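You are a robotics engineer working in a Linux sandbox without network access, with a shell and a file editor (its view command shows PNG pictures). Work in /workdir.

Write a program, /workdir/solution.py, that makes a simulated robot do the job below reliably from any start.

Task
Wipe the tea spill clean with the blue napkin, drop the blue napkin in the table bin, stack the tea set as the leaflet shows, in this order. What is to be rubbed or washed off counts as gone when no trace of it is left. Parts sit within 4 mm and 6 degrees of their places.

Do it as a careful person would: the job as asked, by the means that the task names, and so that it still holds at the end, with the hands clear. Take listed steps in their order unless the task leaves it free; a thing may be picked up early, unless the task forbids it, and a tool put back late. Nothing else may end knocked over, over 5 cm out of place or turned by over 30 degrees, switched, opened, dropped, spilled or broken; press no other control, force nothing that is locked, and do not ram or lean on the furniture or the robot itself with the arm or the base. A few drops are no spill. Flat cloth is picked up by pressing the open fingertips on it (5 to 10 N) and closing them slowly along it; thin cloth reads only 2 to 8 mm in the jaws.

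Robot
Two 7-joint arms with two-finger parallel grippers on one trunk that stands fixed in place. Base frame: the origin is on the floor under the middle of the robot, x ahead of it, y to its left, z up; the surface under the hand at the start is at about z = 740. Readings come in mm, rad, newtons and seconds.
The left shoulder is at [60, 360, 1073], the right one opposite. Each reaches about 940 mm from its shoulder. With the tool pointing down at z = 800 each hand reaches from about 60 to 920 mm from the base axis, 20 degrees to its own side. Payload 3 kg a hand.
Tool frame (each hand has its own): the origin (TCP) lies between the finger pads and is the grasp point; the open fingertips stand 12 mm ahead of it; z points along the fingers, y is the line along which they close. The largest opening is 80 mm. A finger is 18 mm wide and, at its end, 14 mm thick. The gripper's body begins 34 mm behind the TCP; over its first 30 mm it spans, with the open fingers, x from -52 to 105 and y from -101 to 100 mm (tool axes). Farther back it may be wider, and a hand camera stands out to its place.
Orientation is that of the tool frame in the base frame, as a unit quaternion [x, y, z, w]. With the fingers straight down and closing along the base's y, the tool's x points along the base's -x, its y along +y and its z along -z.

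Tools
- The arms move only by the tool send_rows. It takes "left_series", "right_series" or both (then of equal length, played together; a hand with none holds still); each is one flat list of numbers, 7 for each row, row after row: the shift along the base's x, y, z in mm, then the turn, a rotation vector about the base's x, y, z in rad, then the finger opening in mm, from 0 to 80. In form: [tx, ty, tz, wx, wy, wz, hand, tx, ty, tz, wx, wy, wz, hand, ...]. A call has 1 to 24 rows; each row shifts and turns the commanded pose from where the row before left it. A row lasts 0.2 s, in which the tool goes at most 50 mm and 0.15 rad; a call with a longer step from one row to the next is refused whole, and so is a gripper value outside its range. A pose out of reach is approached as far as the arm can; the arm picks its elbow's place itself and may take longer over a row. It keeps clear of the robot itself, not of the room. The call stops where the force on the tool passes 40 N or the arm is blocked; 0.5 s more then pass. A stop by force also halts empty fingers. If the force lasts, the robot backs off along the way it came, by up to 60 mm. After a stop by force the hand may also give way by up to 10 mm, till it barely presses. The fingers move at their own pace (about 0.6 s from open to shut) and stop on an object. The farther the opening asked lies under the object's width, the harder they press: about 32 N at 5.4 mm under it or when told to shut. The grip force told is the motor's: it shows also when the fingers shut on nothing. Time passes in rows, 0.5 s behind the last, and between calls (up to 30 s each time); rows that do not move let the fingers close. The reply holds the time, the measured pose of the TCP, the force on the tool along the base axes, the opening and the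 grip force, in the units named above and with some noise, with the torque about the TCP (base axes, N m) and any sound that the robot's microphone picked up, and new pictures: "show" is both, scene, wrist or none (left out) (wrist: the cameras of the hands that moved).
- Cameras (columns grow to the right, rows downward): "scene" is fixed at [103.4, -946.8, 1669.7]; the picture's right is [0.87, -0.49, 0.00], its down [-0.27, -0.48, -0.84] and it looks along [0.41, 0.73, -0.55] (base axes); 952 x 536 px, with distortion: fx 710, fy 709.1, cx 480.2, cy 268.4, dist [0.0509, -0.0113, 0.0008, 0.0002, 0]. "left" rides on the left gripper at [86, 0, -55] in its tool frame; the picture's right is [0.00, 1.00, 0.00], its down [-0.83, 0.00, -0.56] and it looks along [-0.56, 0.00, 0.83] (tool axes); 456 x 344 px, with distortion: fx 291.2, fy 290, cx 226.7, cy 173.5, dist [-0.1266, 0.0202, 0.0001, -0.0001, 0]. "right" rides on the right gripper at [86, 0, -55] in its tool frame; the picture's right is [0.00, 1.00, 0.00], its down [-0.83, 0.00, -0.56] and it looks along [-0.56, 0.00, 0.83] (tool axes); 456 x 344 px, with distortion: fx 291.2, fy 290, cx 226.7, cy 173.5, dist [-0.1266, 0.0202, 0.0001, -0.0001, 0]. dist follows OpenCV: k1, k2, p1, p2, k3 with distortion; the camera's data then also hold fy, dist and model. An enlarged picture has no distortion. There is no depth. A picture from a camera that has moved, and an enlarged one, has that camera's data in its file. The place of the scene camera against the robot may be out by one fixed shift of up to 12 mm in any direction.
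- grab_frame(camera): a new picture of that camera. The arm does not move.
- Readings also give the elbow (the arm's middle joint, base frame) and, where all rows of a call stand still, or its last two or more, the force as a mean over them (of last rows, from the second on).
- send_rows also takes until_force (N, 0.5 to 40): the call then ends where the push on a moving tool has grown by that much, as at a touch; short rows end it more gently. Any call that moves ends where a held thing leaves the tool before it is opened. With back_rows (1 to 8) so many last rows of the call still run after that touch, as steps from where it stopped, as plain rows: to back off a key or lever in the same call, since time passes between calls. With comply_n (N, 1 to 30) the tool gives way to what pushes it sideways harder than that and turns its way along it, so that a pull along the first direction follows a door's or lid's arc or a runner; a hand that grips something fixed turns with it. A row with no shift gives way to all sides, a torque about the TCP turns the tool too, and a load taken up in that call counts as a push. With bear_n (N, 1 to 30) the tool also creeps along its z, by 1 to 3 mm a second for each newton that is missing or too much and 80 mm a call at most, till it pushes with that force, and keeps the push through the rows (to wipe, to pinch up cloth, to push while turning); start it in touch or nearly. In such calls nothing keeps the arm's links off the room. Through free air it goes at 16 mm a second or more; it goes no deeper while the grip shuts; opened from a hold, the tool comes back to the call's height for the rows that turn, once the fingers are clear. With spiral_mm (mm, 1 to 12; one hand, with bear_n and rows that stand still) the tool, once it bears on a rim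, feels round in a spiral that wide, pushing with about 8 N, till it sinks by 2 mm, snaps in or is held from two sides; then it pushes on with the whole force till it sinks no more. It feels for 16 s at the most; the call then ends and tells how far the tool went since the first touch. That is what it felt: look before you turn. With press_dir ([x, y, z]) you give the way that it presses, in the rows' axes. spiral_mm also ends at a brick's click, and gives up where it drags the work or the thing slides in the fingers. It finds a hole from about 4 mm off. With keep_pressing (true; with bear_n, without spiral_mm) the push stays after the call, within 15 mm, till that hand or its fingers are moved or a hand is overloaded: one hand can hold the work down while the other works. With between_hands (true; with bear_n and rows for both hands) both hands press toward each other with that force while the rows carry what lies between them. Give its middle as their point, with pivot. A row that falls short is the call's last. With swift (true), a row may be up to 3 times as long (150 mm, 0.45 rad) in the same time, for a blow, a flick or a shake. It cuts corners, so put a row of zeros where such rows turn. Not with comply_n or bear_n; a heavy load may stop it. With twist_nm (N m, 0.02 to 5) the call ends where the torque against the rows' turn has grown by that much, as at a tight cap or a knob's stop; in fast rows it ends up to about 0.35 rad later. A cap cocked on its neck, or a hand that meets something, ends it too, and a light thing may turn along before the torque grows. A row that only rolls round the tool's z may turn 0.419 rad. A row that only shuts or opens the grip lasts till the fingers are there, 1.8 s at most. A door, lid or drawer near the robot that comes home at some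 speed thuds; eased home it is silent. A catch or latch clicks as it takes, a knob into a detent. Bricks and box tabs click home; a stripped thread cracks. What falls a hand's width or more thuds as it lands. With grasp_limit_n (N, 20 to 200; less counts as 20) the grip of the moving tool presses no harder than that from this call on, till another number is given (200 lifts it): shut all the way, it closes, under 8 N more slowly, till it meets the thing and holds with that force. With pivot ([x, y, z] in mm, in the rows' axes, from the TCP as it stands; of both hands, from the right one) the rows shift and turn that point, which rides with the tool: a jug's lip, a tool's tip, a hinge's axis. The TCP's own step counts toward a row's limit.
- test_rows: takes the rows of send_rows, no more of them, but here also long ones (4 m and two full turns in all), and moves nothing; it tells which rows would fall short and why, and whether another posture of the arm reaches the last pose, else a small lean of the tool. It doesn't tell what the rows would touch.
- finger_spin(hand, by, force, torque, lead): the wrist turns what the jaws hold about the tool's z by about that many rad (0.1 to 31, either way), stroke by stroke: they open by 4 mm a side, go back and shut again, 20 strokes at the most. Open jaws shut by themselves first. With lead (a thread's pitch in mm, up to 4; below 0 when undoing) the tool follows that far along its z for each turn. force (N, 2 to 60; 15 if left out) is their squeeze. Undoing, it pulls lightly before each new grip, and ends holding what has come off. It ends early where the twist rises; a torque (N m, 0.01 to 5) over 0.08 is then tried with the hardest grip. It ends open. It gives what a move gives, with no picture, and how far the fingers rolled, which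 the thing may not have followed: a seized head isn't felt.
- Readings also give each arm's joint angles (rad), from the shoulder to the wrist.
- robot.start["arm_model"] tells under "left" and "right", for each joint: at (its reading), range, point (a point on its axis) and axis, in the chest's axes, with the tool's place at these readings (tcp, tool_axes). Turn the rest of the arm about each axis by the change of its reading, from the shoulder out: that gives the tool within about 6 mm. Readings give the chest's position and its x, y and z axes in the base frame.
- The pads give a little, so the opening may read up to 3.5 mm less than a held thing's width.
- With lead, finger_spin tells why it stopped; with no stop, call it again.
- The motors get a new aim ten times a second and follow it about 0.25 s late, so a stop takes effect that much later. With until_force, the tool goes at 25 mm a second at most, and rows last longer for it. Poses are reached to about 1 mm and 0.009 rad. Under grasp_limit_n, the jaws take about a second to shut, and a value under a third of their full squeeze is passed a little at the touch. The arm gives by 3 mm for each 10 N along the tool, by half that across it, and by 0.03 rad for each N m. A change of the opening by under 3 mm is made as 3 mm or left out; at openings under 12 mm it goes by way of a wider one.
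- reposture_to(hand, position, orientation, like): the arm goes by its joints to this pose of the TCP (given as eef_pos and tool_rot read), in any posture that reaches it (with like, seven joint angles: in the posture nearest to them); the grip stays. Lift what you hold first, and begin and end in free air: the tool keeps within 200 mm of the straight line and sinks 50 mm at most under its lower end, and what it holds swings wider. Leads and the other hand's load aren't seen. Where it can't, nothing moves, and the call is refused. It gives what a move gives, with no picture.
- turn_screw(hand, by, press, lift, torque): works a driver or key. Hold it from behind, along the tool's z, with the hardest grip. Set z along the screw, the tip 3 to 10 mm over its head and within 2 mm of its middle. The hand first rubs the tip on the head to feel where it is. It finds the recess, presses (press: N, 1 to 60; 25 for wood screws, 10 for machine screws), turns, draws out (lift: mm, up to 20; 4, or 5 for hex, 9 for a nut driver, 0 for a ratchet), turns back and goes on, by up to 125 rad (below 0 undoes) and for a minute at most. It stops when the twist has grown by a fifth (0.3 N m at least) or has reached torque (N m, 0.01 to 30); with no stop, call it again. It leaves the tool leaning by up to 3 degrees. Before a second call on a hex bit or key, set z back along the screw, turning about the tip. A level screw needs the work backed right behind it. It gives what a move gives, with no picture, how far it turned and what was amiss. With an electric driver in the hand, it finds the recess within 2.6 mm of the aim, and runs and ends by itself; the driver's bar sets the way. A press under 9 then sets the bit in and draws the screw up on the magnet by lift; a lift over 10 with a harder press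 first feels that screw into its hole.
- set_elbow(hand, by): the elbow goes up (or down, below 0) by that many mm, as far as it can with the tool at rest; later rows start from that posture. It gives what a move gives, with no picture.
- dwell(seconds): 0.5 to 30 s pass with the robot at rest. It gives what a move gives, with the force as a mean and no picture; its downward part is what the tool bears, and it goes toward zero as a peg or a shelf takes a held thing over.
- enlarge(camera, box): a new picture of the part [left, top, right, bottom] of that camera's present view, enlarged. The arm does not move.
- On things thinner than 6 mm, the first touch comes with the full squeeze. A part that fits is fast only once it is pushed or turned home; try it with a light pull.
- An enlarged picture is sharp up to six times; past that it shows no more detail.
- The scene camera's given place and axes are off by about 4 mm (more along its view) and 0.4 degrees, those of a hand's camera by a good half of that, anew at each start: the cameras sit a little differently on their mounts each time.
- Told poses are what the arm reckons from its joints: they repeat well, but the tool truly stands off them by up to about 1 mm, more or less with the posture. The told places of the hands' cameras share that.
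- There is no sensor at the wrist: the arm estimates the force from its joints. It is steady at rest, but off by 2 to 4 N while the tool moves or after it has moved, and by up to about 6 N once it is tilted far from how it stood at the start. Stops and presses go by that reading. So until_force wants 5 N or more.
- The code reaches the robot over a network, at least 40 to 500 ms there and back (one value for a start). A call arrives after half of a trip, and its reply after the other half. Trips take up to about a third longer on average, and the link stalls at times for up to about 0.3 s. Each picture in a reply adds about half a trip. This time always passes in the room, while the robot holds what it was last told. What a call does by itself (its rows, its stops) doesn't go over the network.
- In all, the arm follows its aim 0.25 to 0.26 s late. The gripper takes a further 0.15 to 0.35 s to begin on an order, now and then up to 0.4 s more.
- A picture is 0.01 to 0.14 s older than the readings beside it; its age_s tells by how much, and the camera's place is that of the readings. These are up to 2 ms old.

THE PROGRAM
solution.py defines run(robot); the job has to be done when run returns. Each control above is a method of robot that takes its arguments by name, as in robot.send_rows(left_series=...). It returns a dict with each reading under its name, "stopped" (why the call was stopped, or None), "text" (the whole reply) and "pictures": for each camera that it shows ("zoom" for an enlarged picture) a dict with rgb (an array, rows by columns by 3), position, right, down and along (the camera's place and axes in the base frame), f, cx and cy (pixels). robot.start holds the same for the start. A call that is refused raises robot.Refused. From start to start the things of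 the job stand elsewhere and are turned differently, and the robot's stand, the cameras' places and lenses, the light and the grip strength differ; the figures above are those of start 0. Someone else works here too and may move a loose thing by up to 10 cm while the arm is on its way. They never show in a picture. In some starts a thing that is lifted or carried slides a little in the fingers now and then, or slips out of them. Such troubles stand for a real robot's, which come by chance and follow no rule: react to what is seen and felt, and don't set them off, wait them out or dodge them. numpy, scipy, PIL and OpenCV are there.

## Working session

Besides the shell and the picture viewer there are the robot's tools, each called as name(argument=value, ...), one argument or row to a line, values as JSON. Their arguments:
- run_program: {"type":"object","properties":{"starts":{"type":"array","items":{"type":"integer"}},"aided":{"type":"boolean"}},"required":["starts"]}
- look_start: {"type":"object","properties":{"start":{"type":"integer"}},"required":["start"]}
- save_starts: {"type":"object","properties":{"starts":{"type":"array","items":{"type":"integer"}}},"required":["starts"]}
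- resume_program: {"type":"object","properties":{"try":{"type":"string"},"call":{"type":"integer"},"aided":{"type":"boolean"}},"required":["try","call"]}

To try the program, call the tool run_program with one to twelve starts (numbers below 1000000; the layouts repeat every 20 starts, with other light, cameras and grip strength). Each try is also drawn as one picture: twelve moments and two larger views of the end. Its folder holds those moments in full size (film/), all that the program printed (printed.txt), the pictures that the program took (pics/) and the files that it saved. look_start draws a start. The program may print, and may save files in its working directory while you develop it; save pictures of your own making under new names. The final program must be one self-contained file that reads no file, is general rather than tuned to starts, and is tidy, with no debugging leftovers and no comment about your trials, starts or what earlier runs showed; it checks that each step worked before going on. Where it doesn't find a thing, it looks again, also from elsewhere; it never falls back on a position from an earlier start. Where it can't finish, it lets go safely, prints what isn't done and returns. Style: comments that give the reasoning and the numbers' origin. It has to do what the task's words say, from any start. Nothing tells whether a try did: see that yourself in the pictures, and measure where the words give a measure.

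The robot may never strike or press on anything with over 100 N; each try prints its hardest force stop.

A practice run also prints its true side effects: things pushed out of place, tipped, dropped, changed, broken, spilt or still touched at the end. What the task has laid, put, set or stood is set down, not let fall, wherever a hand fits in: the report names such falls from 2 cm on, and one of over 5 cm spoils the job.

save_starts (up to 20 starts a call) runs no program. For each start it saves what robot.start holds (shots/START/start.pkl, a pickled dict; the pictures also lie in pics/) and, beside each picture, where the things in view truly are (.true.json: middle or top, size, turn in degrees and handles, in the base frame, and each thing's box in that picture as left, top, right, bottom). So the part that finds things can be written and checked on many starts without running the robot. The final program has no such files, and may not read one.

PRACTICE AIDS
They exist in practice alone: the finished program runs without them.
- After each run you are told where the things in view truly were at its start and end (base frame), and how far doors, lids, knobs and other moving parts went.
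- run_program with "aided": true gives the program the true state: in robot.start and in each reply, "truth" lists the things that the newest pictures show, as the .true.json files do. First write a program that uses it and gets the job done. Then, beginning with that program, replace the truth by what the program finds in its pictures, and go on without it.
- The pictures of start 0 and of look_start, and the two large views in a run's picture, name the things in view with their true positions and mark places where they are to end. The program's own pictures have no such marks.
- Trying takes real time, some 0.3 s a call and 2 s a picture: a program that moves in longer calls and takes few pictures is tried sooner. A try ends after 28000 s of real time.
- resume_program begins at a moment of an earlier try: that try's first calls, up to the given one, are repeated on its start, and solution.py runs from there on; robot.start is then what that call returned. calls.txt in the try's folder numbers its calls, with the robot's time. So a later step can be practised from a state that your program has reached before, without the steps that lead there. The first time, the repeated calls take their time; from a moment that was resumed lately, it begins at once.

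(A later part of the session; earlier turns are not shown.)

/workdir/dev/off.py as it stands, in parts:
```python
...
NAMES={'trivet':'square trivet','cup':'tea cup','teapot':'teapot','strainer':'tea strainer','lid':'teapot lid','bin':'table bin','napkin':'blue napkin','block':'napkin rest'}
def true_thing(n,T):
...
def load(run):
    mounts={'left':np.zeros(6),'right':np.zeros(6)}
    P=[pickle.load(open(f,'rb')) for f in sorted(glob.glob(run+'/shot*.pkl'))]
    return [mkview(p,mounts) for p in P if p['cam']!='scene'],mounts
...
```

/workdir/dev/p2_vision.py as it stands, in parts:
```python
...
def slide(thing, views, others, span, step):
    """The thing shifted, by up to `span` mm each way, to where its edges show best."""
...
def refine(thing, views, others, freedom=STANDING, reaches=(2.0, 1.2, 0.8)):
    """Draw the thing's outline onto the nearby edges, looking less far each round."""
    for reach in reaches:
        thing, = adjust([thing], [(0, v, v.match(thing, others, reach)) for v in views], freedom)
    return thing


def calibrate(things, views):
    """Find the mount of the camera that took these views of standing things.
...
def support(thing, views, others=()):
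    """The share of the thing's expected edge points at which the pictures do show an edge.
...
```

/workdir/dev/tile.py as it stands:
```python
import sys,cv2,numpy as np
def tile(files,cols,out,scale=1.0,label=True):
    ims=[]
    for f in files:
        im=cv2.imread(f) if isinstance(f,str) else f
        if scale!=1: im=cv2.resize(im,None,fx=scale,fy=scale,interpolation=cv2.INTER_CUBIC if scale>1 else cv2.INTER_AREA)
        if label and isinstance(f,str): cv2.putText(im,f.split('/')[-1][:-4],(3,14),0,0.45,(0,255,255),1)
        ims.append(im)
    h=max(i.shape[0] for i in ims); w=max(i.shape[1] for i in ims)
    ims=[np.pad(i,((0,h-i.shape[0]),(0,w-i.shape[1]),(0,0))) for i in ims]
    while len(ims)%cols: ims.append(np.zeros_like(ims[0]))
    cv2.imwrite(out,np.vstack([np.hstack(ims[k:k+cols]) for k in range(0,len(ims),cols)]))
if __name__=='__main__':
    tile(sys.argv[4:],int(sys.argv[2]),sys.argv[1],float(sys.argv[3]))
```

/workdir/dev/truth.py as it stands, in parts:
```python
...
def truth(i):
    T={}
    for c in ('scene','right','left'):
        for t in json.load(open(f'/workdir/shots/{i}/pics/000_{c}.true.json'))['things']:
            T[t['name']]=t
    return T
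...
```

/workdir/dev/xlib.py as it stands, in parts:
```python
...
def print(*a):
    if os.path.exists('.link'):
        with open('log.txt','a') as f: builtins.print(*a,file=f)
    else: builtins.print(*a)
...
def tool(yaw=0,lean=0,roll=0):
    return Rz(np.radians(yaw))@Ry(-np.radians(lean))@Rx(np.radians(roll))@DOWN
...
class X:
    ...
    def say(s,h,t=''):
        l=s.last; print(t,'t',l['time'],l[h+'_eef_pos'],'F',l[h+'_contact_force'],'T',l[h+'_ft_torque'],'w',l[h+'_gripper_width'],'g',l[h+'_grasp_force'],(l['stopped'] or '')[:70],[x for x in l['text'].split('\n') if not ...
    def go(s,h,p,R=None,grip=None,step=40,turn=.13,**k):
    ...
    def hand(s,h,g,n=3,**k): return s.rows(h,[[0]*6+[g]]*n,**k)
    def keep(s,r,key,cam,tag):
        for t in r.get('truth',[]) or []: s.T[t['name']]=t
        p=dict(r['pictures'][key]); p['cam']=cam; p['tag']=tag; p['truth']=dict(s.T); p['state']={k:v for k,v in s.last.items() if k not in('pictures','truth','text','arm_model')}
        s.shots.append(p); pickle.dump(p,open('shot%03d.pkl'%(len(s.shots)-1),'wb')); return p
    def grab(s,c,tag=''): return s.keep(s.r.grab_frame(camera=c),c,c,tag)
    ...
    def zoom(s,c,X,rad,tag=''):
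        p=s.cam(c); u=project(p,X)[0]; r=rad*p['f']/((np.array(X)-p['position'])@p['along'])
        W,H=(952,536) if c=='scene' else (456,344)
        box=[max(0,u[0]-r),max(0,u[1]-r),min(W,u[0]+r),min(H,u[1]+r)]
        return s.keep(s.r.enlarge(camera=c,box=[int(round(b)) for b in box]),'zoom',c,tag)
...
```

```bash
cd /workdir && cat tmp/t2.py tmp/t3.py tmp/shape.py && nproc && free -g && time python3 tmp/t2.py
```

```text
import sys; sys.path.insert(0,'/workdir/dev')
from off import *
for run in sorted(glob.glob('runs/008_start*'))[1:]+['runs/004_start6']:
    V,M=load(run); T={}
    for v in V[::-1]:
        for k,t in v.truth.items(): T.setdefault(k,t)
    th=[true_thing(n,T) for n in('trivet','cup','teapot','strainer','lid')]
    for h in M:
        W=[v for v in V if v.hand==h]
        f=calibrate(th,W)
        print(run[-2:],h[0],M[h][:3].round(1),(M[h][3:]/DEG).round(2),' '.join(f"{t.name[:3]}{(t.pos-q.pos)[:2].round(1)}"+str([int(100*support(t,[v],f)) for v in W if v.tag==NAMES[t.name]]) for t,q in zip(f,th) if any(v.tag==NAMES[t.name] for v in W)))
import sys; sys.path.insert(0,'/workdir/dev')
from off import *
ims=[]
for run in ('runs/008_start16','runs/008_start17','runs/008_start19'):
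    V,M=load(run); T={}
    for v in V[::-1]:
        for k,t in v.truth.items(): T.setdefault(k,t)
    th=[true_thing(n,T) for n in('trivet','cup','teapot','strainer','lid')]
    h='left'; W=[v for v in V if v.hand==h]
    f=calibrate(th,W); print(M[h][:3],M[h][3:]/DEG)
    for t in f[:2]:
        ims+=[draw(v,[t],f,1) for v in W if v.tag==NAMES[t.name]]
tile(ims,4,'tmp/a.png')
import sys; sys.path.insert(0,'/workdir/dev')
from off import *
import off
MK={
'trivet':(lambda p:Slab(p[0],p[0],7,corner=p[1],disc=p[2]),[158,15,52.5]),
'cup':(lambda p:Turned([(p[0],0),(p[1],p[2]),(p[3],66)],p[4],[handle(41,p[5],p[6],p[7],p[8],p[9])]),[34,40,6,40,36.3,71.7,17,52,12,4.3]),
'teapot':(lambda p:Turned([(30,0),(34,3),(34,8),(40,8),(p[0],p[1]),(p[2],p[3]),(p[4],p[5]),(p[6],p[7]),(p[8],74)],p[9],[handle(47,p[10],p[11],p[12],p[13],p[14]),[(-47,p[15],p[16]),(p[17],p[18],p[19]),(p[20],68,p[21])]]),[46,18,47,32,43.5,52,33,68,32,28,75,21,55.5,12,4.3,32,10,-63,39,8.5,-77.5,5]),
'strainer':(lambda p:Turned([(21,0),(p[0],p[1]),(p[0],p[2]),(p[3],p[2]),(p[3],62)],p[4]),[26.5,6,52,31,24]),
'lid':(lambda p:Turned([(19,0),(22.5,3),(22.5,p[0]),(p[1],p[0]),(p[1],p[2]),(7,18),(p[3],p[4]),(p[3],p[5]),(p[6],33)]),[8,32,11,8.7,21,31,7]),
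'bin':(lambda p:Turned([(p[0],0),(p[1],100)],p[2]),[85,88,85]),
'napkin':(lambda p:Slab(p[0],p[1],p[2],corner=1,sag=p[3]),[110,105,25,14]),
}
P={n:np.array(v[1],float) for n,v in MK.items()}
D=[]
for run in sorted(glob.glob('runs/008_start*'))+['runs/004_start6']:
    if run.endswith('start0'): continue
    V,M=load(run); T={}
    for v in V[::-1]:
        for k,t in v.truth.items(): T.setdefault(k,t)
    for v in V: v.tones=None
    D.append((run,V,M,[t for t in (true_thing(n,T) for n in MK) if t]))
for it in range(4):
    for n in P: SHAPES[n]=MK[n][0](P[n])
    rows={n:[] for n in P}; errs={n:[] for n in P}
    for run,V,M,th in D:
        th=[Thing(t.name,t.pos,t.rot) for t in th]
        for h in M:
            W=[v for v in V if v.hand==h]
            base=[t for t in th if t.name not in('bin','napkin')]
            f=calibrate(base,W)+[t for t in th if t.name in('bin','napkin')]
            for t in f:
                t0=[q for q in th if q.name==t.name][0]
                vs=[v for v in W if v.tag==NAMES[t.name] or (t.name in('bin','napkin') and v.tag=='survey' and h=='left')]
                if not vs: continue
                if t.name in('bin','napkin'): t=refine(t,vs,f,reaches=(4,2,1))
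                errs[t.name].append(np.r_[(t.pos-t0.pos)[:2],t0.to_own(t.pos)[0],wrap(t.yaw-t0.yaw)/DEG])
                for v in vs:
                    a=t if t.name in('bin','napkin') else refine(t,[v],f,STANDING*.02,(1,))
                    eye=a.to_own(v.eye); full=a.shape.edges(eye)[0]
                    pts,nr,e,w=v.match(a,f,2 if it<2 else 1.0)
                    if not len(pts): continue
                    idx=cKDTree(full).query(pts)[1]
                    r0=((v.project(a.to_base(pts))-e)*nr).sum(1)
                    rows[t.name].append((v,a,eye,idx,nr,e,w,r0,len(full)))
    for n in P:
        S=[MK[n][0](P[n]+1e-4*d) for d in np.eye(len(P[n]))]
        A=[];B=[];Wt=[]
        for v,a,eye,idx,nr,e,w,r0,L in rows[n]:
            E=[s.edges(eye)[0] for s in S]
            if any(len(x)!=L for x in E): continue
            J=np.array([(((v.project(a.to_base(x[idx]))-e)*nr).sum(1)-r0)/1e-4 for x in E]).T
            if abs(J).max()>50: continue
            A.append(J);B.append(r0);Wt.append(w)
        A=np.vstack(A);B=np.concatenate(B);Wt=np.concatenate(Wt); d=np.zeros(len(P[n]))
        for sc in (5,3,2,1,1,1):
            w=Wt/(1+((B+A@d)/sc)**2); d=-np.linalg.solve(A.T@(A*w[:,None])+3*np.eye(len(d)),A.T@(w*B))
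        P[n]+=d
        if it in(3,): print(n,P[n].round(1).tolist(),'found',(Wt>0).mean().round(2),'med px',np.median(abs(B[Wt>0])).round(2),'err mean',np.mean(errs[n],0),'sd',np.std(errs[n],0))
print(np.std([m for d in D for m in d[2].values()],0)*[1,1,1,57,57,57],np.mean([m for d in D for m in d[2].values()],0)*[1,1,1,57,57,57])
2
               total        used        free      shared  buff/cache   available
Mem:               3           0           3           0           0           3
Swap:              0           0           0
10 l [ 2.3  1.9 -1.5] [-0.08 -0.05  0.  ] tri[-1.3 -0.5][51] cup[0.6 1.3][86, 86, 85]
10 r [-1.8 -1.5 -2.1] [-0.05  0.18  0.06] tri[-2.  -2.5][66] tea[-0.2 -1.4][84, 85] str[-0.2 -1.6][88, 88, 87] lid[ 0.  -1.1][86]
11 l [1.2 2.8 2.3] [-0.04  0.11 -0.02] tri[-1.9  1.5][64] cup[0.2 1.1][78, 83, 88]
11 r [ 0.1 -0.6 -0.2] [-0.05 -0.17 -0.22] tri[-0.4 -0.4][70] tea[1.5 0.3][85, 83] str[1.  0.7][86, 86, 86] lid[1.7 0.5][82]
13 l [ 0.8 -1.3  0.9] [ 0.17  0.11 -0.17] tri[-0.8 -0. ][62] cup[-0.1 -2. ][77, 86, 86]
13 r [ 1.1 -1.1  5.1] [-0.04  0.28 -0.03] tri[-1.8 -0.4][75] tea[-1.2 -0.2][62, 68] str[-0.5 -0.3][50, 72, 86] lid[-0.2 -0.1][86]
14 l [-0.2  0.2 -3.6] [ 0.04  0.15 -0.06] tri[-1.4  1.1][61] cup[-0.2  1.9][81, 80, 85]
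14 r [-1.1 -1.2  0.1] [ 0.   -0.14 -0.  ] tri[-0.1 -0.9][69] tea[ 1.2 -0.4][87, 84] str[ 0.8 -0.4][86, 85, 86] lid[ 0.9 -0. ][85]
15 l [1.5 1.9 0.1] [-0.21 -0.13  0.06] tri[-0.2  1.6][68] cup[-0.5  1.3][84, 86, 86]
15 r [-2.5 -3.  -0.5] [ 0.16  0.17 -0.14] tri[-0.3 -0.2][68] tea[ 0.5 -0. ][83, 83] str[0.4 0.3][84, 85, 87] lid[1.  0.6][84]
16 l [-1.2  0.2  2.1] [0.08 0.37 0.04] tri[-0.1  0.1][78] cup[-1.  1.][46, 54, 54]
16 r [-0.4 -1.3 -1.3] [ 0.18  0.03 -0.03] tri[-1.7 -0.8][65] tea[-1.1 -0.1][84, 82] str[-1.1 -0.7][87, 88, 88] lid[-0.3  0.2][83]
17 l [-0.7 -0.7  2.5] [-0.23  0.09  0.17] tri[0.5 1. ][84] cup[ 1.7 -1.6][45, 63, 63]
17 r [-4.4 -2.3 -2.4] [-0.07  0.16  0.37] tri[ 0.8 -4.5][43] tea[ 1. -3.][44, 83] str[-1.4 -1.9][29, 35, 87] lid[ 1.6 -2.7][85]
19 l [1.9 1.5 0.5] [-0.2  -0.06  0.01] tri[-2.  -0.2][62] cup[-1.4  0.9][83, 85, 85]
19 r [-1.  -0.7  4.8] [ 0.05  0.02 -0.08] tri[-1.3 -0.1][73] tea[-0.  -0.1][83, 67] str[-0.   0.4][86, 86, 88] lid[-0.5  0.7][85]
t2 l [-0.1 -2.8 -0.3] [-0.08 -0.07 -0.31] tri[-1.8  0.6][66] cup[-0.8 -0.5][80, 81, 88]
t2 r [-1.2  0.7 -0.5] [-0.19 -0.1  -0.15] tri[-0.4  0.3][68] tea[-0.4  1. ][80, 83] str[-0.6  1.5][86, 88, 88] lid[-0.   1.6][86]
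t3 l [ 3.3  0.2 -1. ] [-0.08 -0.01  0.05] tri[-2.5 -0.2][62] cup[-2.4 -0.7][87, 87, 84]
t3 r [-0.6  1.4 -0.6] [-0.01  0.14  0.46] tri[-2.7 -0.6][65] tea[-0.8  0.3][83, 63] str[-2.1 -0. ][59, 82, 82] lid[-1.7  0.2][81]
t8 l [0.7 0.2 1.7] [-0.15 -0.09 -0.1 ] tri[-0.8  0.1][82] cup[ 0.5 -0.8][61, 55, 66]
t8 r [0.6 1.  1. ] [-0.19 -0.02  0.01] tri[-2.   0.5][68] tea[-1.3  0.8][87, 78] str[-1.   0.1][86, 87, 88] lid[-1.5  0.1][78]
t6 l [-4.9  0.4 -1.2] [ 0.04 -0.25  0.14] tri[-0.1 -3.9][54, 64] cup[ 0.4 -4.9][83, 86, 72]
t6 r [ 2.  -0.  -0.3] [-0.02 -0.03  0.18] tea[-1.8 -1.5][82, 84, 84] str[-2.7 -2.2][29, 57, 81] lid[-0.6 -1.8][88, 85, 82]
real	0m28.161s
user	0m42.639s
sys	0m0.240s
```

```bash
cd /workdir && cat > tmp/t4.py <<'E'
import sys; sys.path.insert(0,'/workdir/dev')
from off import *
for run in sorted(glob.glob('runs/008_start*'))[1:]:
    V,M=load(run); T={}
    for v in V[::-1]:
        for k,t in v.truth.items(): T.setdefault(k,t)
    th=[true_thing(n,T) for n in('trivet','cup','teapot','strainer','lid')]
    for h in M:
        W=[v for v in V if v.hand==h]
        n='cup' if h=='left' else 'strainer'
        C=[v for v in W if v.tag==NAMES[n]]
        f=calibrate([t for t in th if t.name==n],C)
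        s=''
        for t in th:
            for v in W:
                if v.tag==NAMES[t.name]:
                    a=refine(slide(t,[v],th,8,.8),[v],th,np.array([10,10,10,0,0,.3]),(3,2,1.2,.8))
                    s+=f" {t.name[:3]}{(a.pos-t.pos).round(1)}{int(100*support(a,[v],th))}"
        print(run[-2:],h[0],M[h][:3].round(1),(M[h][3:]/DEG).round(2),s)
E
python3 tmp/t4.py
```

```text
10 l [ 1.9  1.5 -1.2] [-0.21  0.08  0.01]  tri[ 1.  -0.9 -2.9]79 cup[ 0.6  1.2 -0.1]85 cup[ 0.7  1.4 -0.3]84 cup[ 0.8  1.4 -0.3]86
10 r [-1.2 -0.3  4.3] [0.4  0.01 0.05]  tri[ 4.   1.4 -5.2]81 tea[ 3.3  0.2 -5.6]85 tea[ 5.   0.9 -3.9]84 str[-0.  -3.1  1.8]11 str[-1.6 -2.3  1.7]9 str[-2.9  1.5  4.7]9 lid[-1.5 -4.3  5.4]40
11 l [1.  2.4 2.6] [-0.21  0.19  0.1 ]  tri[ 1.   0.  -2.4]79 cup[0.3 1.2 0.2]79 cup[ 0.2  1.1 -0.1]82 cup[ 0.2  1.1 -0.1]88
11 r [ 0.1 -0.3  0.8] [ 0.06 -0.18 -0.1 ]  tri[ 2.1  1.1 -1.6]81 tea[ 1.8  0.2 -0.5]85 tea[ 2.3 -0.2 -0.5]82 str[ 0.9  1.1 -0.4]87 str[0.6 0.4 0.6]86 str[0.9 1.  0.4]87 lid[-1.9  2.   6.5]51
13 l [ 0.9 -1.6  1.1] [0.07 0.06 0.01]  tri[ 1.5 -1.1 -2.2]79 cup[-0.  -1.8  0.3]77 cup[-0.3 -2.   0.2]85 cup[-0.  -1.9 -0.1]86
13 r [ 0.  -1.6  4.7] [-0.11  0.19  0.13]  tri[-0.3 -1.2 -0.8]79 tea[-1.1 -2.7  1.4]81 tea[-2.5 -1.8  1. ]81 str[ 0.5 -2.2  1.5]83 str[-1.2 -2.4  1.2]85 str[-1.9 -0.4  1.2]86 lid[-3.2  0.6  4.5]70
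14 l [-0.6 -0.3 -3. ] [-0.07  0.23  0.17]  tri[ 1.2  0.2 -3.1]81 cup[-0.2  1.7 -0.5]81 cup[-0.1  1.8 -0.3]79 cup[-0.1  1.9 -0.4]87
14 r [-1.3 -0.9  1.4] [ 0.11 -0.1  -0.05]  tri[ 2.8  1.  -2.6]81 tea[ 1.9 -0.3 -1.2]87 tea[ 2.1 -0.2 -0.4]83 str[ 0.9 -0.8  0.6]86 str[ 0.6 -0.5  0.3]87 str[ 1.  -0.6 -0.4]86 lid[-1.7 -2.7  5.7]49
15 l [1.  2.5 0.3] [-0.01  0.06  0.02]  tri[ 0.9  1.1 -1.7]82 cup[-0.6  1.2 -0.1]86 cup[-0.5  1.3  0. ]87 cup[-0.5  1.2  0. ]85
15 r [-2.  -2.7  1.5] [ 0.26 -0.02 -0.02]  tri[ 2.7  2.2 -2.8]79 tea[ 1.3  0.6 -1.3]84 tea[ 2.2 -0.1 -1. ]82 str[ 0.4  0.5 -0.3]85 str[0.2 0.2 0.1]85 str[0.2 0.4 0.3]84 lid[-1.9 -1.2  5.1]62
16 l [-0.3  0.3 -0.1] [-0.01  0.02  0.02]  tri[-1.5  0.2  1.6]77 cup[-0.2  2.6  4.8]72 cup[-1.5  1.1 -0.3]53 cup[-0.9  3.3 -1.5]56
16 r [-0.4 -1.3 -1. ] [ 0.17 -0.   -0.04]  tri[ 0.7  0.6 -1.7]79 tea[-1.1 -0.1 -0.1]84 tea[-0.8 -0.   0. ]83 str[-1.  -0.5 -0.3]86 str[-1.5 -0.8  0.7]86 str[-1.1 -0.6  0.1]88 lid[-4.2 -1.8  7.3]48
17 l [-0.7 -0.5  1.1] [-0.16  0.07  0.05]  tri[-0.8  1.5  0.4]82 cup[2.3 1.8 3.3]79 cup[ 2.1 -1.6  0.3]57 cup[ 0.  -2.6  3.1]86
17 r [-1.7 -0.6  8.6] [ 0.8  -0.05  0.01]  tri[ 7.7  3.4 -8.4]78 tea[-1.5  0.2 -2.3]43 tea[ 4.7 -4.1 -2.6]44 str[-0.1 -0.2 -1.7]18 str[-3.2 -2.4  3.7]9 str[ 0.1 -2.4  1.6]42 lid[ 0.9 -0.8 -2.7]49
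19 l [1.2 1.4 0.7] [-0.24  0.17  0.09]  tri[ 0.2 -1.  -2.2]79 cup[-1.5  1.   0.2]84 cup[-1.3  1.  -0.1]86 cup[-1.4  0.9 -0.2]86
19 r [-0.9 -0.8  5.2] [ 0.04 -0.01  0.01]  tri[ 0.   0.7 -0.8]78 tea[-0.1 -0.7  1.3]86 tea[-0.4  0.   1. ]82 str[0.  0.1 0.8]85 str[-0.7 -0.   1.4]87 str[-0.2  0.8  1.1]88 lid[-4.5 -1.6  8.1]50
t2 l [ 0.  -2.7 -0.1] [-0.04 -0.12 -0.08]  tri[-0.3 -0.1 -1.7]81 cup[-0.8 -0.4  0.1]80 cup[-1.  -0.5  0.2]81 cup[-0.8 -0.5 -0.1]88
t2 r [-0.9  1.   0.1] [-0.09 -0.19 -0.03]  tri[ 1.3  2.4 -2.2]77 tea[-0.2  0.5 -0.5]79 tea[ 0.2  1.1 -0.2]83 str[-0.8  2.  -0.8]85 str[-1.   1.2  0.8]86 str[-0.9  2.   0.7]86 lid[-0.8  1.1  2.5]63
t3 l [ 3.   0.2 -0.7] [-0.08  0.11  0.03]  tri[-0.4 -1.2 -2.2]80 cup[-2.3 -0.7  0. ]86 cup[-2.4 -0.7  0.1]87 cup[-2.3 -0.7 -0.2]85
t3 r [-0.   1.5  0.9] [0.06 0.02 0.03]  tri[ 2.  2. -4.]82 tea[ 0.5  0.5 -2.8]85 tea[ 1.1  2.  -2.1]86 str[-2.4  2.4 -3.2]84 str[-1.   0.6 -2. ]83 str[-0.8 -1.2 -2.6]85 lid[-2.1 -3.5  6. ]36
t8 l [0.1 2.  2.2] [0.47 0.11 0.11]  tri[-0.8  0.5 -1.2]81 cup[-0.1  0.2  1.1]83 cup[-0.8 -0.5  1. ]82 cup[-0.5 -1.1  1.3]88
t8 r [0.8 1.4 1.2] [-0.03 -0.11 -0.1 ]  tri[ 0.8  0.9 -1.5]78 tea[-1.3  0.8 -0.5]86 tea[-0.5  0.6 -0.4]80 str[-1.   0.6 -0.5]86 str[-1.3 -0.1  0.4]87 str[-1.   0.3  0.2]89 lid[-2.8 -2.4  5.7]59
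```

```bash
cd /workdir && cat > tmp/t5.py <<'E'
import sys; sys.path.insert(0,'/workdir/dev')
from off import *
ims=[]
for s in (10,14,3):
    V,M=load(f'runs/008_start{s}')
    S=[v for v in V if v.tag=='survey']
    ims+=[S[i].rgb[...,::-1] for i in (0,2,5,3)]
tile(ims,4,'tmp/a.png')
E
python3 tmp/t5.py
```

```text
(no output)
```

View /workdir/tmp/a.png

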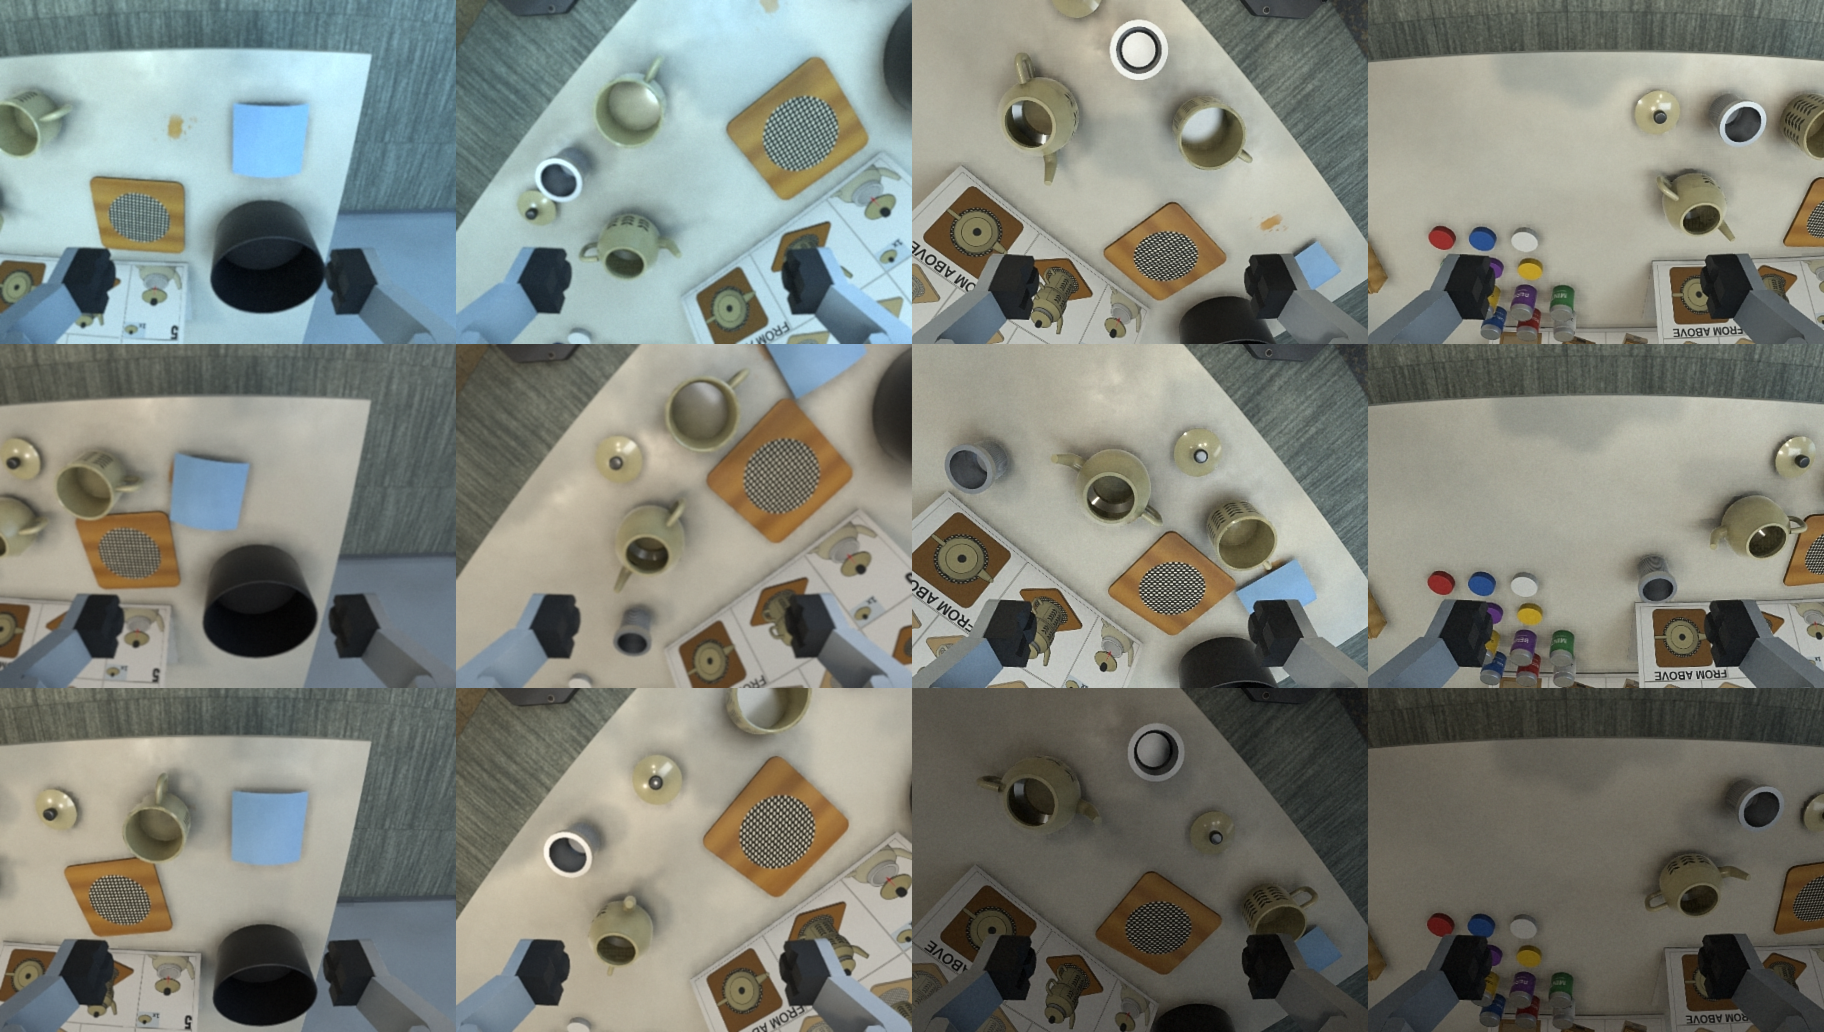

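```bash
cd /workdir && cat > solution.py <<'E'
import sys; sys.path.insert(0,'/workdir/dev')
from xlib import *
def u(a): return np.array([np.cos(np.radians(a)),np.sin(np.radians(a)),0])
def run(robot):
    x=X(robot); T=x.T
    def axis(n):
        c=np.array(T[n]['centre'])+{'tea cup':-18,'teapot':2}.get(n,0)*u(T[n].get('yaw',0)); return c
    x.go('right',[450,-400,1080],tool())
    for h,s in (('left',1),('right',-1)):
        for p,yaw,lean in (((570,320,1080),0,-5),((570,100,1080),0,-5)):
            x.go(h,[p[0],s*p[1],p[2]],tool(s*yaw,lean)); x.hand(h,80,1); x.say(h,'survey'); x.grab(h,'survey')
        x.go(h,[560,s*200,980],tool(0,-15)); x.hand(h,80,1); x.say(h,'fing'); x.grab(h,'fwide')
        for box in ([20,220,160,326],[296,220,436,326]):
            x.keep(robot.enlarge(camera=h,box=box),'zoom',h,'finger')
        x.hand(h,20,4); x.say(h,'fing20')
        x.keep(robot.enlarge(camera=h,box=[118,178,338,344]),'zoom',h,'finger')
        x.hand(h,80,4)
        n='tea cup' if s>0 else 'tea strainer'
        L=[(n,-s*100,0),(n,-s*25,0),(n,s*50,0)]+[('square trivet',-s*25,10 if s>0 else 25)]
        for n,yaw,lean in L:
            c=axis(n); R=tool(yaw,lean); p=c+[0,0,130 if n!='square trivet' else 170]
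            x.go(h,p,R); x.hand(h,80,1); x.say(h,n+str(p.round()))
            x.zoom(h,c,{'tea cup':80,'teapot':90,'tea strainer':50,'teapot lid':45,'blue napkin':80,'square trivet':115}[n],n)
        x.go(h,[450,s*400,1080],tool())
E
```

```text
(no output)
```

run_program(
  starts=[1,4,5,6,7,9,12,18,10,14],
  aided=true,
)

```text
start 1: the program ran to its end; ended at 69 s after 55 calls; force stops 0; side effects: none; picture: runs/009_start1/film.png
truly, at the start (base frame, mm): blue napkin middle [645.0, 265.0, 759.0], its own corners [[590.0, 317.0, 750.0], [590.0, 212.0, 752.0], [700.0, 212.0, 751.0], [700.0, 318.0, 751.0]], 100% lying open; tea spill middle [630.0, 125.0, 740.0], turned 0.0 degrees; square trivet middle [780.0, 3.0, 743.0], turned -86.0 degrees; tea cup middle [600.0, 9.0, 773.0], turned -44.0 degrees; teapot middle [752.0, -239.0, 777.0], turned 119.0 degrees; tea strainer middle [594.0, -258.0, 771.0], turned 7.0 degrees; teapot lid middle [609.0, -140.0, 756.0], turned -31.0 degrees
truly, at the end (base frame, mm): blue napkin middle [645.0, 265.0, 759.0], its own corners [[590.0, 317.0, 750.0], [590.0, 212.0, 752.0], [700.0, 212.0, 751.0], [700.0, 318.0, 751.0]], 100% lying open; tea spill middle [630.0, 125.0, 740.0], turned 0.0 degrees; square trivet middle [780.0, 3.0, 743.0], turned -86.0 degrees; tea cup middle [600.0, 9.0, 773.0], turned -44.0 degrees; teapot middle [752.0, -239.0, 777.0], turned 119.0 degrees; tea strainer middle [594.0, -258.0, 771.0], turned 7.0 degrees; teapot lid middle [609.0, -140.0, 756.0], turned -31.0 degrees

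start 4: the program ran to its end; ended at 77 s after 55 calls; force stops 0; side effects: none; picture: runs/009_start4/film.png
truly, at the start (base frame, mm): blue napkin middle [645.0, 265.0, 759.0], its own corners [[590.0, 317.0, 750.0], [590.0, 212.0, 752.0], [700.0, 212.0, 751.0], [700.0, 318.0, 751.0]], 100% lying open; tea spill middle [630.0, 125.0, 740.0], turned 0.0 degrees; square trivet middle [783.0, 15.0, 743.0], turned -93.0 degrees; tea cup middle [607.0, 18.0, 773.0], turned -55.0 degrees; teapot middle [780.0, -174.0, 777.0], turned -102.0 degrees; tea strainer middle [588.0, -304.0, 771.0], turned 51.0 degrees; teapot lid middle [603.0, -133.0, 756.0], turned -36.0 degrees
truly, at the end (base frame, mm): blue napkin middle [645.0, 265.0, 759.0], its own corners [[590.0, 317.0, 750.0], [590.0, 212.0, 752.0], [700.0, 212.0, 751.0], [700.0, 318.0, 751.0]], 100% lying open; tea spill middle [630.0, 125.0, 740.0], turned 0.0 degrees; square trivet middle [783.0, 15.0, 743.0], turned -93.0 degrees; tea cup middle [607.0, 18.0, 773.0], turned -55.0 degrees; teapot middle [780.0, -174.0, 777.0], turned -102.0 degrees; tea strainer middle [588.0, -304.0, 771.0], turned 51.0 degrees; teapot lid middle [603.0, -133.0, 756.0], turned -36.0 degrees

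start 5: the program ran to its end; ended at 74 s after 55 calls; force stops 0; side effects: none; picture: runs/009_start5/film.png
truly, at the start (base frame, mm): blue napkin middle [645.0, 315.0, 759.0], its own corners [[590.0, 367.0, 750.0], [590.0, 262.0, 752.0], [700.0, 262.0, 751.0], [700.0, 368.0, 751.0]], 100% lying open; tea spill middle [630.0, 175.0, 740.0], turned 0.0 degrees; square trivet middle [803.0, 68.0, 743.0], turned -81.0 degrees; tea cup middle [611.0, 121.0, 773.0], turned -11.0 degrees; teapot middle [733.0, -135.0, 777.0], turned 58.0 degrees; tea strainer middle [583.0, -243.0, 771.0], turned -44.0 degrees; teapot lid middle [581.0, -35.0, 756.0], turned -12.0 degrees
truly, at the end (base frame, mm): blue napkin middle [645.0, 315.0, 759.0], its own corners [[590.0, 367.0, 750.0], [590.0, 262.0, 752.0], [700.0, 262.0, 751.0], [700.0, 368.0, 751.0]], 100% lying open; tea spill middle [630.0, 175.0, 740.0], turned 0.0 degrees; square trivet middle [803.0, 68.0, 743.0], turned -81.0 degrees; tea cup middle [611.0, 121.0, 773.0], turned -11.0 degrees; teapot middle [733.0, -135.0, 777.0], turned 58.0 degrees; tea strainer middle [583.0, -243.0, 771.0], turned -44.0 degrees; teapot lid middle [581.0, -35.0, 756.0], turned -12.0 degrees

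start 6: the program ran to its end; ended at 86 s after 55 calls; force stops 0; side effects: none; picture: runs/009_start6/film.png
truly, at the start (base frame, mm): blue napkin middle [645.0, 265.0, 759.0], its own corners [[590.0, 317.0, 750.0], [590.0, 212.0, 752.0], [700.0, 212.0, 751.0], [700.0, 318.0, 751.0]], 100% lying open; tea spill middle [630.0, 125.0, 740.0], turned 0.0 degrees; table bin top [883.0, 277.0, 744.0], turned 6.0 degrees; square trivet middle [782.0, 47.0, 743.0], turned -96.0 degrees; tea cup middle [597.0, 73.0, 773.0], turned -42.0 degrees; teapot middle [737.0, -183.0, 777.0], turned -93.0 degrees; tea strainer middle [598.0, -249.0, 771.0], turned -46.0 degrees; teapot lid middle [605.0, -104.0, 756.0], turned -30.0 degrees
truly, at the end (base frame, mm): blue napkin middle [645.0, 265.0, 759.0], its own corners [[590.0, 317.0, 750.0], [590.0, 212.0, 752.0], [700.0, 212.0, 751.0], [700.0, 318.0, 751.0]], 100% lying open; tea spill middle [630.0, 125.0, 740.0], turned 0.0 degrees; table bin top [883.0, 277.0, 744.0], turned 6.0 degrees; square trivet middle [782.0, 47.0, 743.0], turned -96.0 degrees; tea cup middle [597.0, 73.0, 773.0], turned -42.0 degrees; teapot middle [737.0, -183.0, 777.0], turned -93.0 degrees; tea strainer middle [598.0, -249.0, 771.0], turned -46.0 degrees; teapot lid middle [605.0, -104.0, 756.0], turned -30.0 degrees

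start 7: the program ran to its end; ended at 72 s after 55 calls; force stops 0; side effects: none; picture: runs/009_start7/film.png
truly, at the start (base frame, mm): blue napkin middle [645.0, 265.0, 759.0], its own corners [[590.0, 317.0, 750.0], [590.0, 212.0, 752.0], [700.0, 212.0, 751.0], [700.0, 318.0, 751.0]], 100% lying open; tea spill middle [630.0, 125.0, 740.0], turned 0.0 degrees; table bin top [855.0, 280.0, 744.0], turned 2.0 degrees; square trivet middle [790.0, 9.0, 743.0], turned -91.0 degrees; tea cup middle [611.0, 67.0, 773.0], turned 115.0 degrees; teapot middle [754.0, -289.0, 777.0], turned 119.0 degrees; tea strainer middle [603.0, -298.0, 771.0], turned 32.0 degrees; teapot lid middle [642.0, -131.0, 756.0], turned 6.0 degrees
truly, at the end (base frame, mm): blue napkin middle [645.0, 265.0, 759.0], its own corners [[590.0, 317.0, 750.0], [590.0, 212.0, 752.0], [700.0, 212.0, 751.0], [700.0, 318.0, 751.0]], 100% lying open; tea spill middle [630.0, 125.0, 740.0], turned 0.0 degrees; table bin top [855.0, 280.0, 744.0], turned 2.0 degrees; square trivet middle [790.0, 9.0, 743.0], turned -91.0 degrees; tea cup middle [611.0, 67.0, 773.0], turned 115.0 degrees; teapot middle [754.0, -289.0, 777.0], turned 119.0 degrees; tea strainer middle [603.0, -298.0, 771.0], turned 32.0 degrees; teapot lid middle [642.0, -131.0, 756.0], turned 6.0 degrees

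start 9: the program ran to its end; ended at 86 s after 55 calls; force stops 0; side effects: none; picture: runs/009_start9/film.png
truly, at the start (base frame, mm): blue napkin middle [645.0, 215.0, 759.0], its own corners [[590.0, 267.0, 750.0], [590.0, 162.0, 752.0], [700.0, 162.0, 751.0], [700.0, 268.0, 751.0]], 100% lying open; tea spill middle [630.0, 75.0, 740.0], turned 0.0 degrees; square trivet middle [775.0, 15.0, 743.0], turned 175.0 degrees; tea cup middle [607.0, 5.0, 773.0], turned -117.0 degrees; teapot middle [775.0, -300.0, 777.0], turned 74.0 degrees; tea strainer middle [598.0, -296.0, 771.0], turned 67.0 degrees; teapot lid middle [645.0, -193.0, 756.0], turned -7.0 degrees
truly, at the end (base frame, mm): blue napkin middle [645.0, 215.0, 759.0], its own corners [[590.0, 267.0, 750.0], [590.0, 162.0, 752.0], [700.0, 162.0, 751.0], [700.0, 268.0, 751.0]], 100% lying open; tea spill middle [630.0, 75.0, 740.0], turned 0.0 degrees; square trivet middle [775.0, 15.0, 743.0], turned 175.0 degrees; tea cup middle [607.0, 5.0, 773.0], turned -117.0 degrees; teapot middle [775.0, -300.0, 777.0], turned 74.0 degrees; tea strainer middle [598.0, -296.0, 771.0], turned 67.0 degrees; teapot lid middle [645.0, -193.0, 756.0], turned -7.0 degrees

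start 12: the program ran to its end; ended at 79 s after 55 calls; force stops 0; side effects: none; picture: runs/009_start12/film.png
truly, at the start (base frame, mm): blue napkin middle [645.0, 315.0, 759.0], its own corners [[590.0, 367.0, 750.0], [590.0, 262.0, 752.0], [700.0, 262.0, 751.0], [700.0, 368.0, 751.0]], 100% lying open; square trivet middle [785.0, 93.0, 743.0], turned -105.0 degrees; tea cup middle [610.0, 146.0, 773.0], turned -85.0 degrees; teapot middle [739.0, -151.0, 777.0], turned -147.0 degrees; tea strainer middle [580.0, -224.0, 771.0], turned -108.0 degrees; teapot lid middle [635.0, -3.0, 756.0], turned 11.0 degrees
truly, at the end (base frame, mm): blue napkin middle [645.0, 315.0, 759.0], its own corners [[590.0, 367.0, 750.0], [590.0, 262.0, 752.0], [700.0, 262.0, 751.0], [700.0, 368.0, 751.0]], 100% lying open; square trivet middle [785.0, 93.0, 743.0], turned -105.0 degrees; tea cup middle [610.0, 146.0, 773.0], turned -85.0 degrees; teapot middle [739.0, -151.0, 777.0], turned -147.0 degrees; tea strainer middle [580.0, -224.0, 771.0], turned -108.0 degrees; teapot lid middle [635.0, -3.0, 756.0], turned 11.0 degrees

start 18: the program ran to its end; ended at 67 s after 55 calls; force stops 0; side effects: none; picture: runs/009_start18/film.png
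truly, at the start (base frame, mm): blue napkin middle [645.0, 265.0, 759.0], its own corners [[590.0, 317.0, 750.0], [590.0, 212.0, 752.0], [700.0, 212.0, 751.0], [700.0, 318.0, 751.0]], 100% lying open; tea spill middle [630.0, 125.0, 740.0], turned 0.0 degrees; square trivet middle [761.0, -10.0, 743.0], turned -92.0 degrees; tea cup middle [599.0, 5.0, 773.0], turned 125.0 degrees; teapot middle [708.0, -254.0, 777.0], turned 84.0 degrees; tea strainer middle [546.0, -239.0, 771.0], turned 56.0 degrees; teapot lid middle [597.0, -119.0, 756.0], turned -10.0 degrees
truly, at the end (base frame, mm): blue napkin middle [645.0, 265.0, 759.0], its own corners [[590.0, 317.0, 750.0], [590.0, 212.0, 752.0], [700.0, 212.0, 751.0], [700.0, 318.0, 751.0]], 100% lying open; tea spill middle [630.0, 125.0, 740.0], turned 0.0 degrees; square trivet middle [761.0, -10.0, 743.0], turned -92.0 degrees; tea cup middle [599.0, 5.0, 773.0], turned 125.0 degrees; teapot middle [708.0, -254.0, 777.0], turned 84.0 degrees; tea strainer middle [546.0, -239.0, 771.0], turned 56.0 degrees; teapot lid middle [597.0, -119.0, 756.0], turned -10.0 degrees

start 10: the program ran to its end; ended at 72 s after 55 calls; force stops 0; side effects: none; picture: runs/009_start10/film.png
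truly, at the start (base frame, mm): blue napkin middle [645.0, 365.0, 759.0], its own corners [[590.0, 417.0, 750.0], [590.0, 312.0, 752.0], [700.0, 312.0, 751.0], [700.0, 418.0, 751.0]], 100% lying open; tea spill middle [630.0, 225.0, 740.0], turned 0.0 degrees; square trivet middle [796.0, 151.0, 743.0], turned -94.0 degrees; tea cup middle [602.0, 34.0, 773.0], turned 104.0 degrees; teapot middle [744.0, -144.0, 777.0], turned -126.0 degrees; tea strainer middle [599.0, -112.0, 771.0], turned -22.0 degrees; teapot lid middle [601.0, -214.0, 756.0], turned 173.0 degrees
truly, at the end (base frame, mm): blue napkin middle [645.0, 365.0, 759.0], its own corners [[590.0, 417.0, 750.0], [590.0, 312.0, 752.0], [700.0, 312.0, 751.0], [700.0, 418.0, 751.0]], 100% lying open; tea spill middle [630.0, 225.0, 740.0], turned 0.0 degrees; square trivet middle [796.0, 151.0, 743.0], turned -94.0 degrees; tea cup middle [602.0, 34.0, 773.0], turned 104.0 degrees; teapot middle [744.0, -144.0, 777.0], turned -126.0 degrees; tea strainer middle [599.0, -112.0, 771.0], turned -22.0 degrees; teapot lid middle [601.0, -214.0, 756.0], turned 173.0 degrees

start 14: the program ran to its end; ended at 91 s after 55 calls; force stops 0; side effects: none; picture: runs/009_start14/film.png
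truly, at the start (base frame, mm): blue napkin middle [656.0, 274.0, 759.0], its own corners [[610.0, 334.0, 750.0], [594.0, 230.0, 752.0], [702.0, 213.0, 751.0], [719.0, 317.0, 751.0]], 100% lying open; tea spill middle [630.0, 225.0, 740.0], turned 0.0 degrees; square trivet middle [773.0, 135.0, 743.0], turned -87.0 degrees; tea cup middle [630.0, 130.0, 773.0], turned 89.0 degrees; teapot middle [704.0, -57.0, 777.0], turned 98.0 degrees; tea strainer middle [802.0, -202.0, 771.0], turned -10.0 degrees; teapot lid middle [598.0, -6.0, 756.0], turned -1.0 degrees
truly, at the end (base frame, mm): blue napkin middle [656.0, 274.0, 759.0], its own corners [[610.0, 334.0, 750.0], [594.0, 230.0, 752.0], [702.0, 213.0, 751.0], [719.0, 317.0, 751.0]], 100% lying open; tea spill middle [630.0, 225.0, 740.0], turned 0.0 degrees; square trivet middle [773.0, 135.0, 743.0], turned -87.0 degrees; tea cup middle [630.0, 130.0, 773.0], turned 89.0 degrees; teapot middle [704.0, -57.0, 777.0], turned 98.0 degrees; tea strainer middle [802.0, -202.0, 771.0], turned -10.0 degrees; teapot lid middle [598.0, -6.0, 756.0], turned -1.0 degrees
```

```bash
cd /workdir && cat > tmp/t5.py <<'E'
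import sys; sys.path.insert(0,'/workdir/dev')
from off import *
ims=[]
for s in (1,14):
    V,M=load(f'runs/009_start{s}')
    ims+=[cv2.resize(v.rgb[...,::-1],(456,344)) for v in V if v.tag in('fwide','finger')]
    print([(v.state[v.hand+'_gripper_width'],v.size.tolist(),v.focal.round(0).tolist()) for v in V if v.tag=='finger'])
tile(ims[:12],4,'tmp/a.png')
E
python3 tmp/t5.py
```

```text
[(79.9, [456, 347], [814.0, 814.0]), (79.9, [456, 347], [810.0, 810.0]), (20.1, [456, 347], [565.0, 565.0]), (79.9, [456, 347], [814.0, 814.0]), (79.9, [456, 347], [810.0, 810.0]), (20.1, [456, 347], [565.0, 565.0])]
[(80.0, [456, 347], [814.0, 814.0]), (80.0, [456, 347], [810.0, 810.0]), (20.1, [456, 347], [565.0, 565.0]), (80.0, [456, 347], [814.0, 814.0]), (80.0, [456, 347], [810.0, 810.0]), (20.4, [456, 347], [565.0, 565.0])]
```

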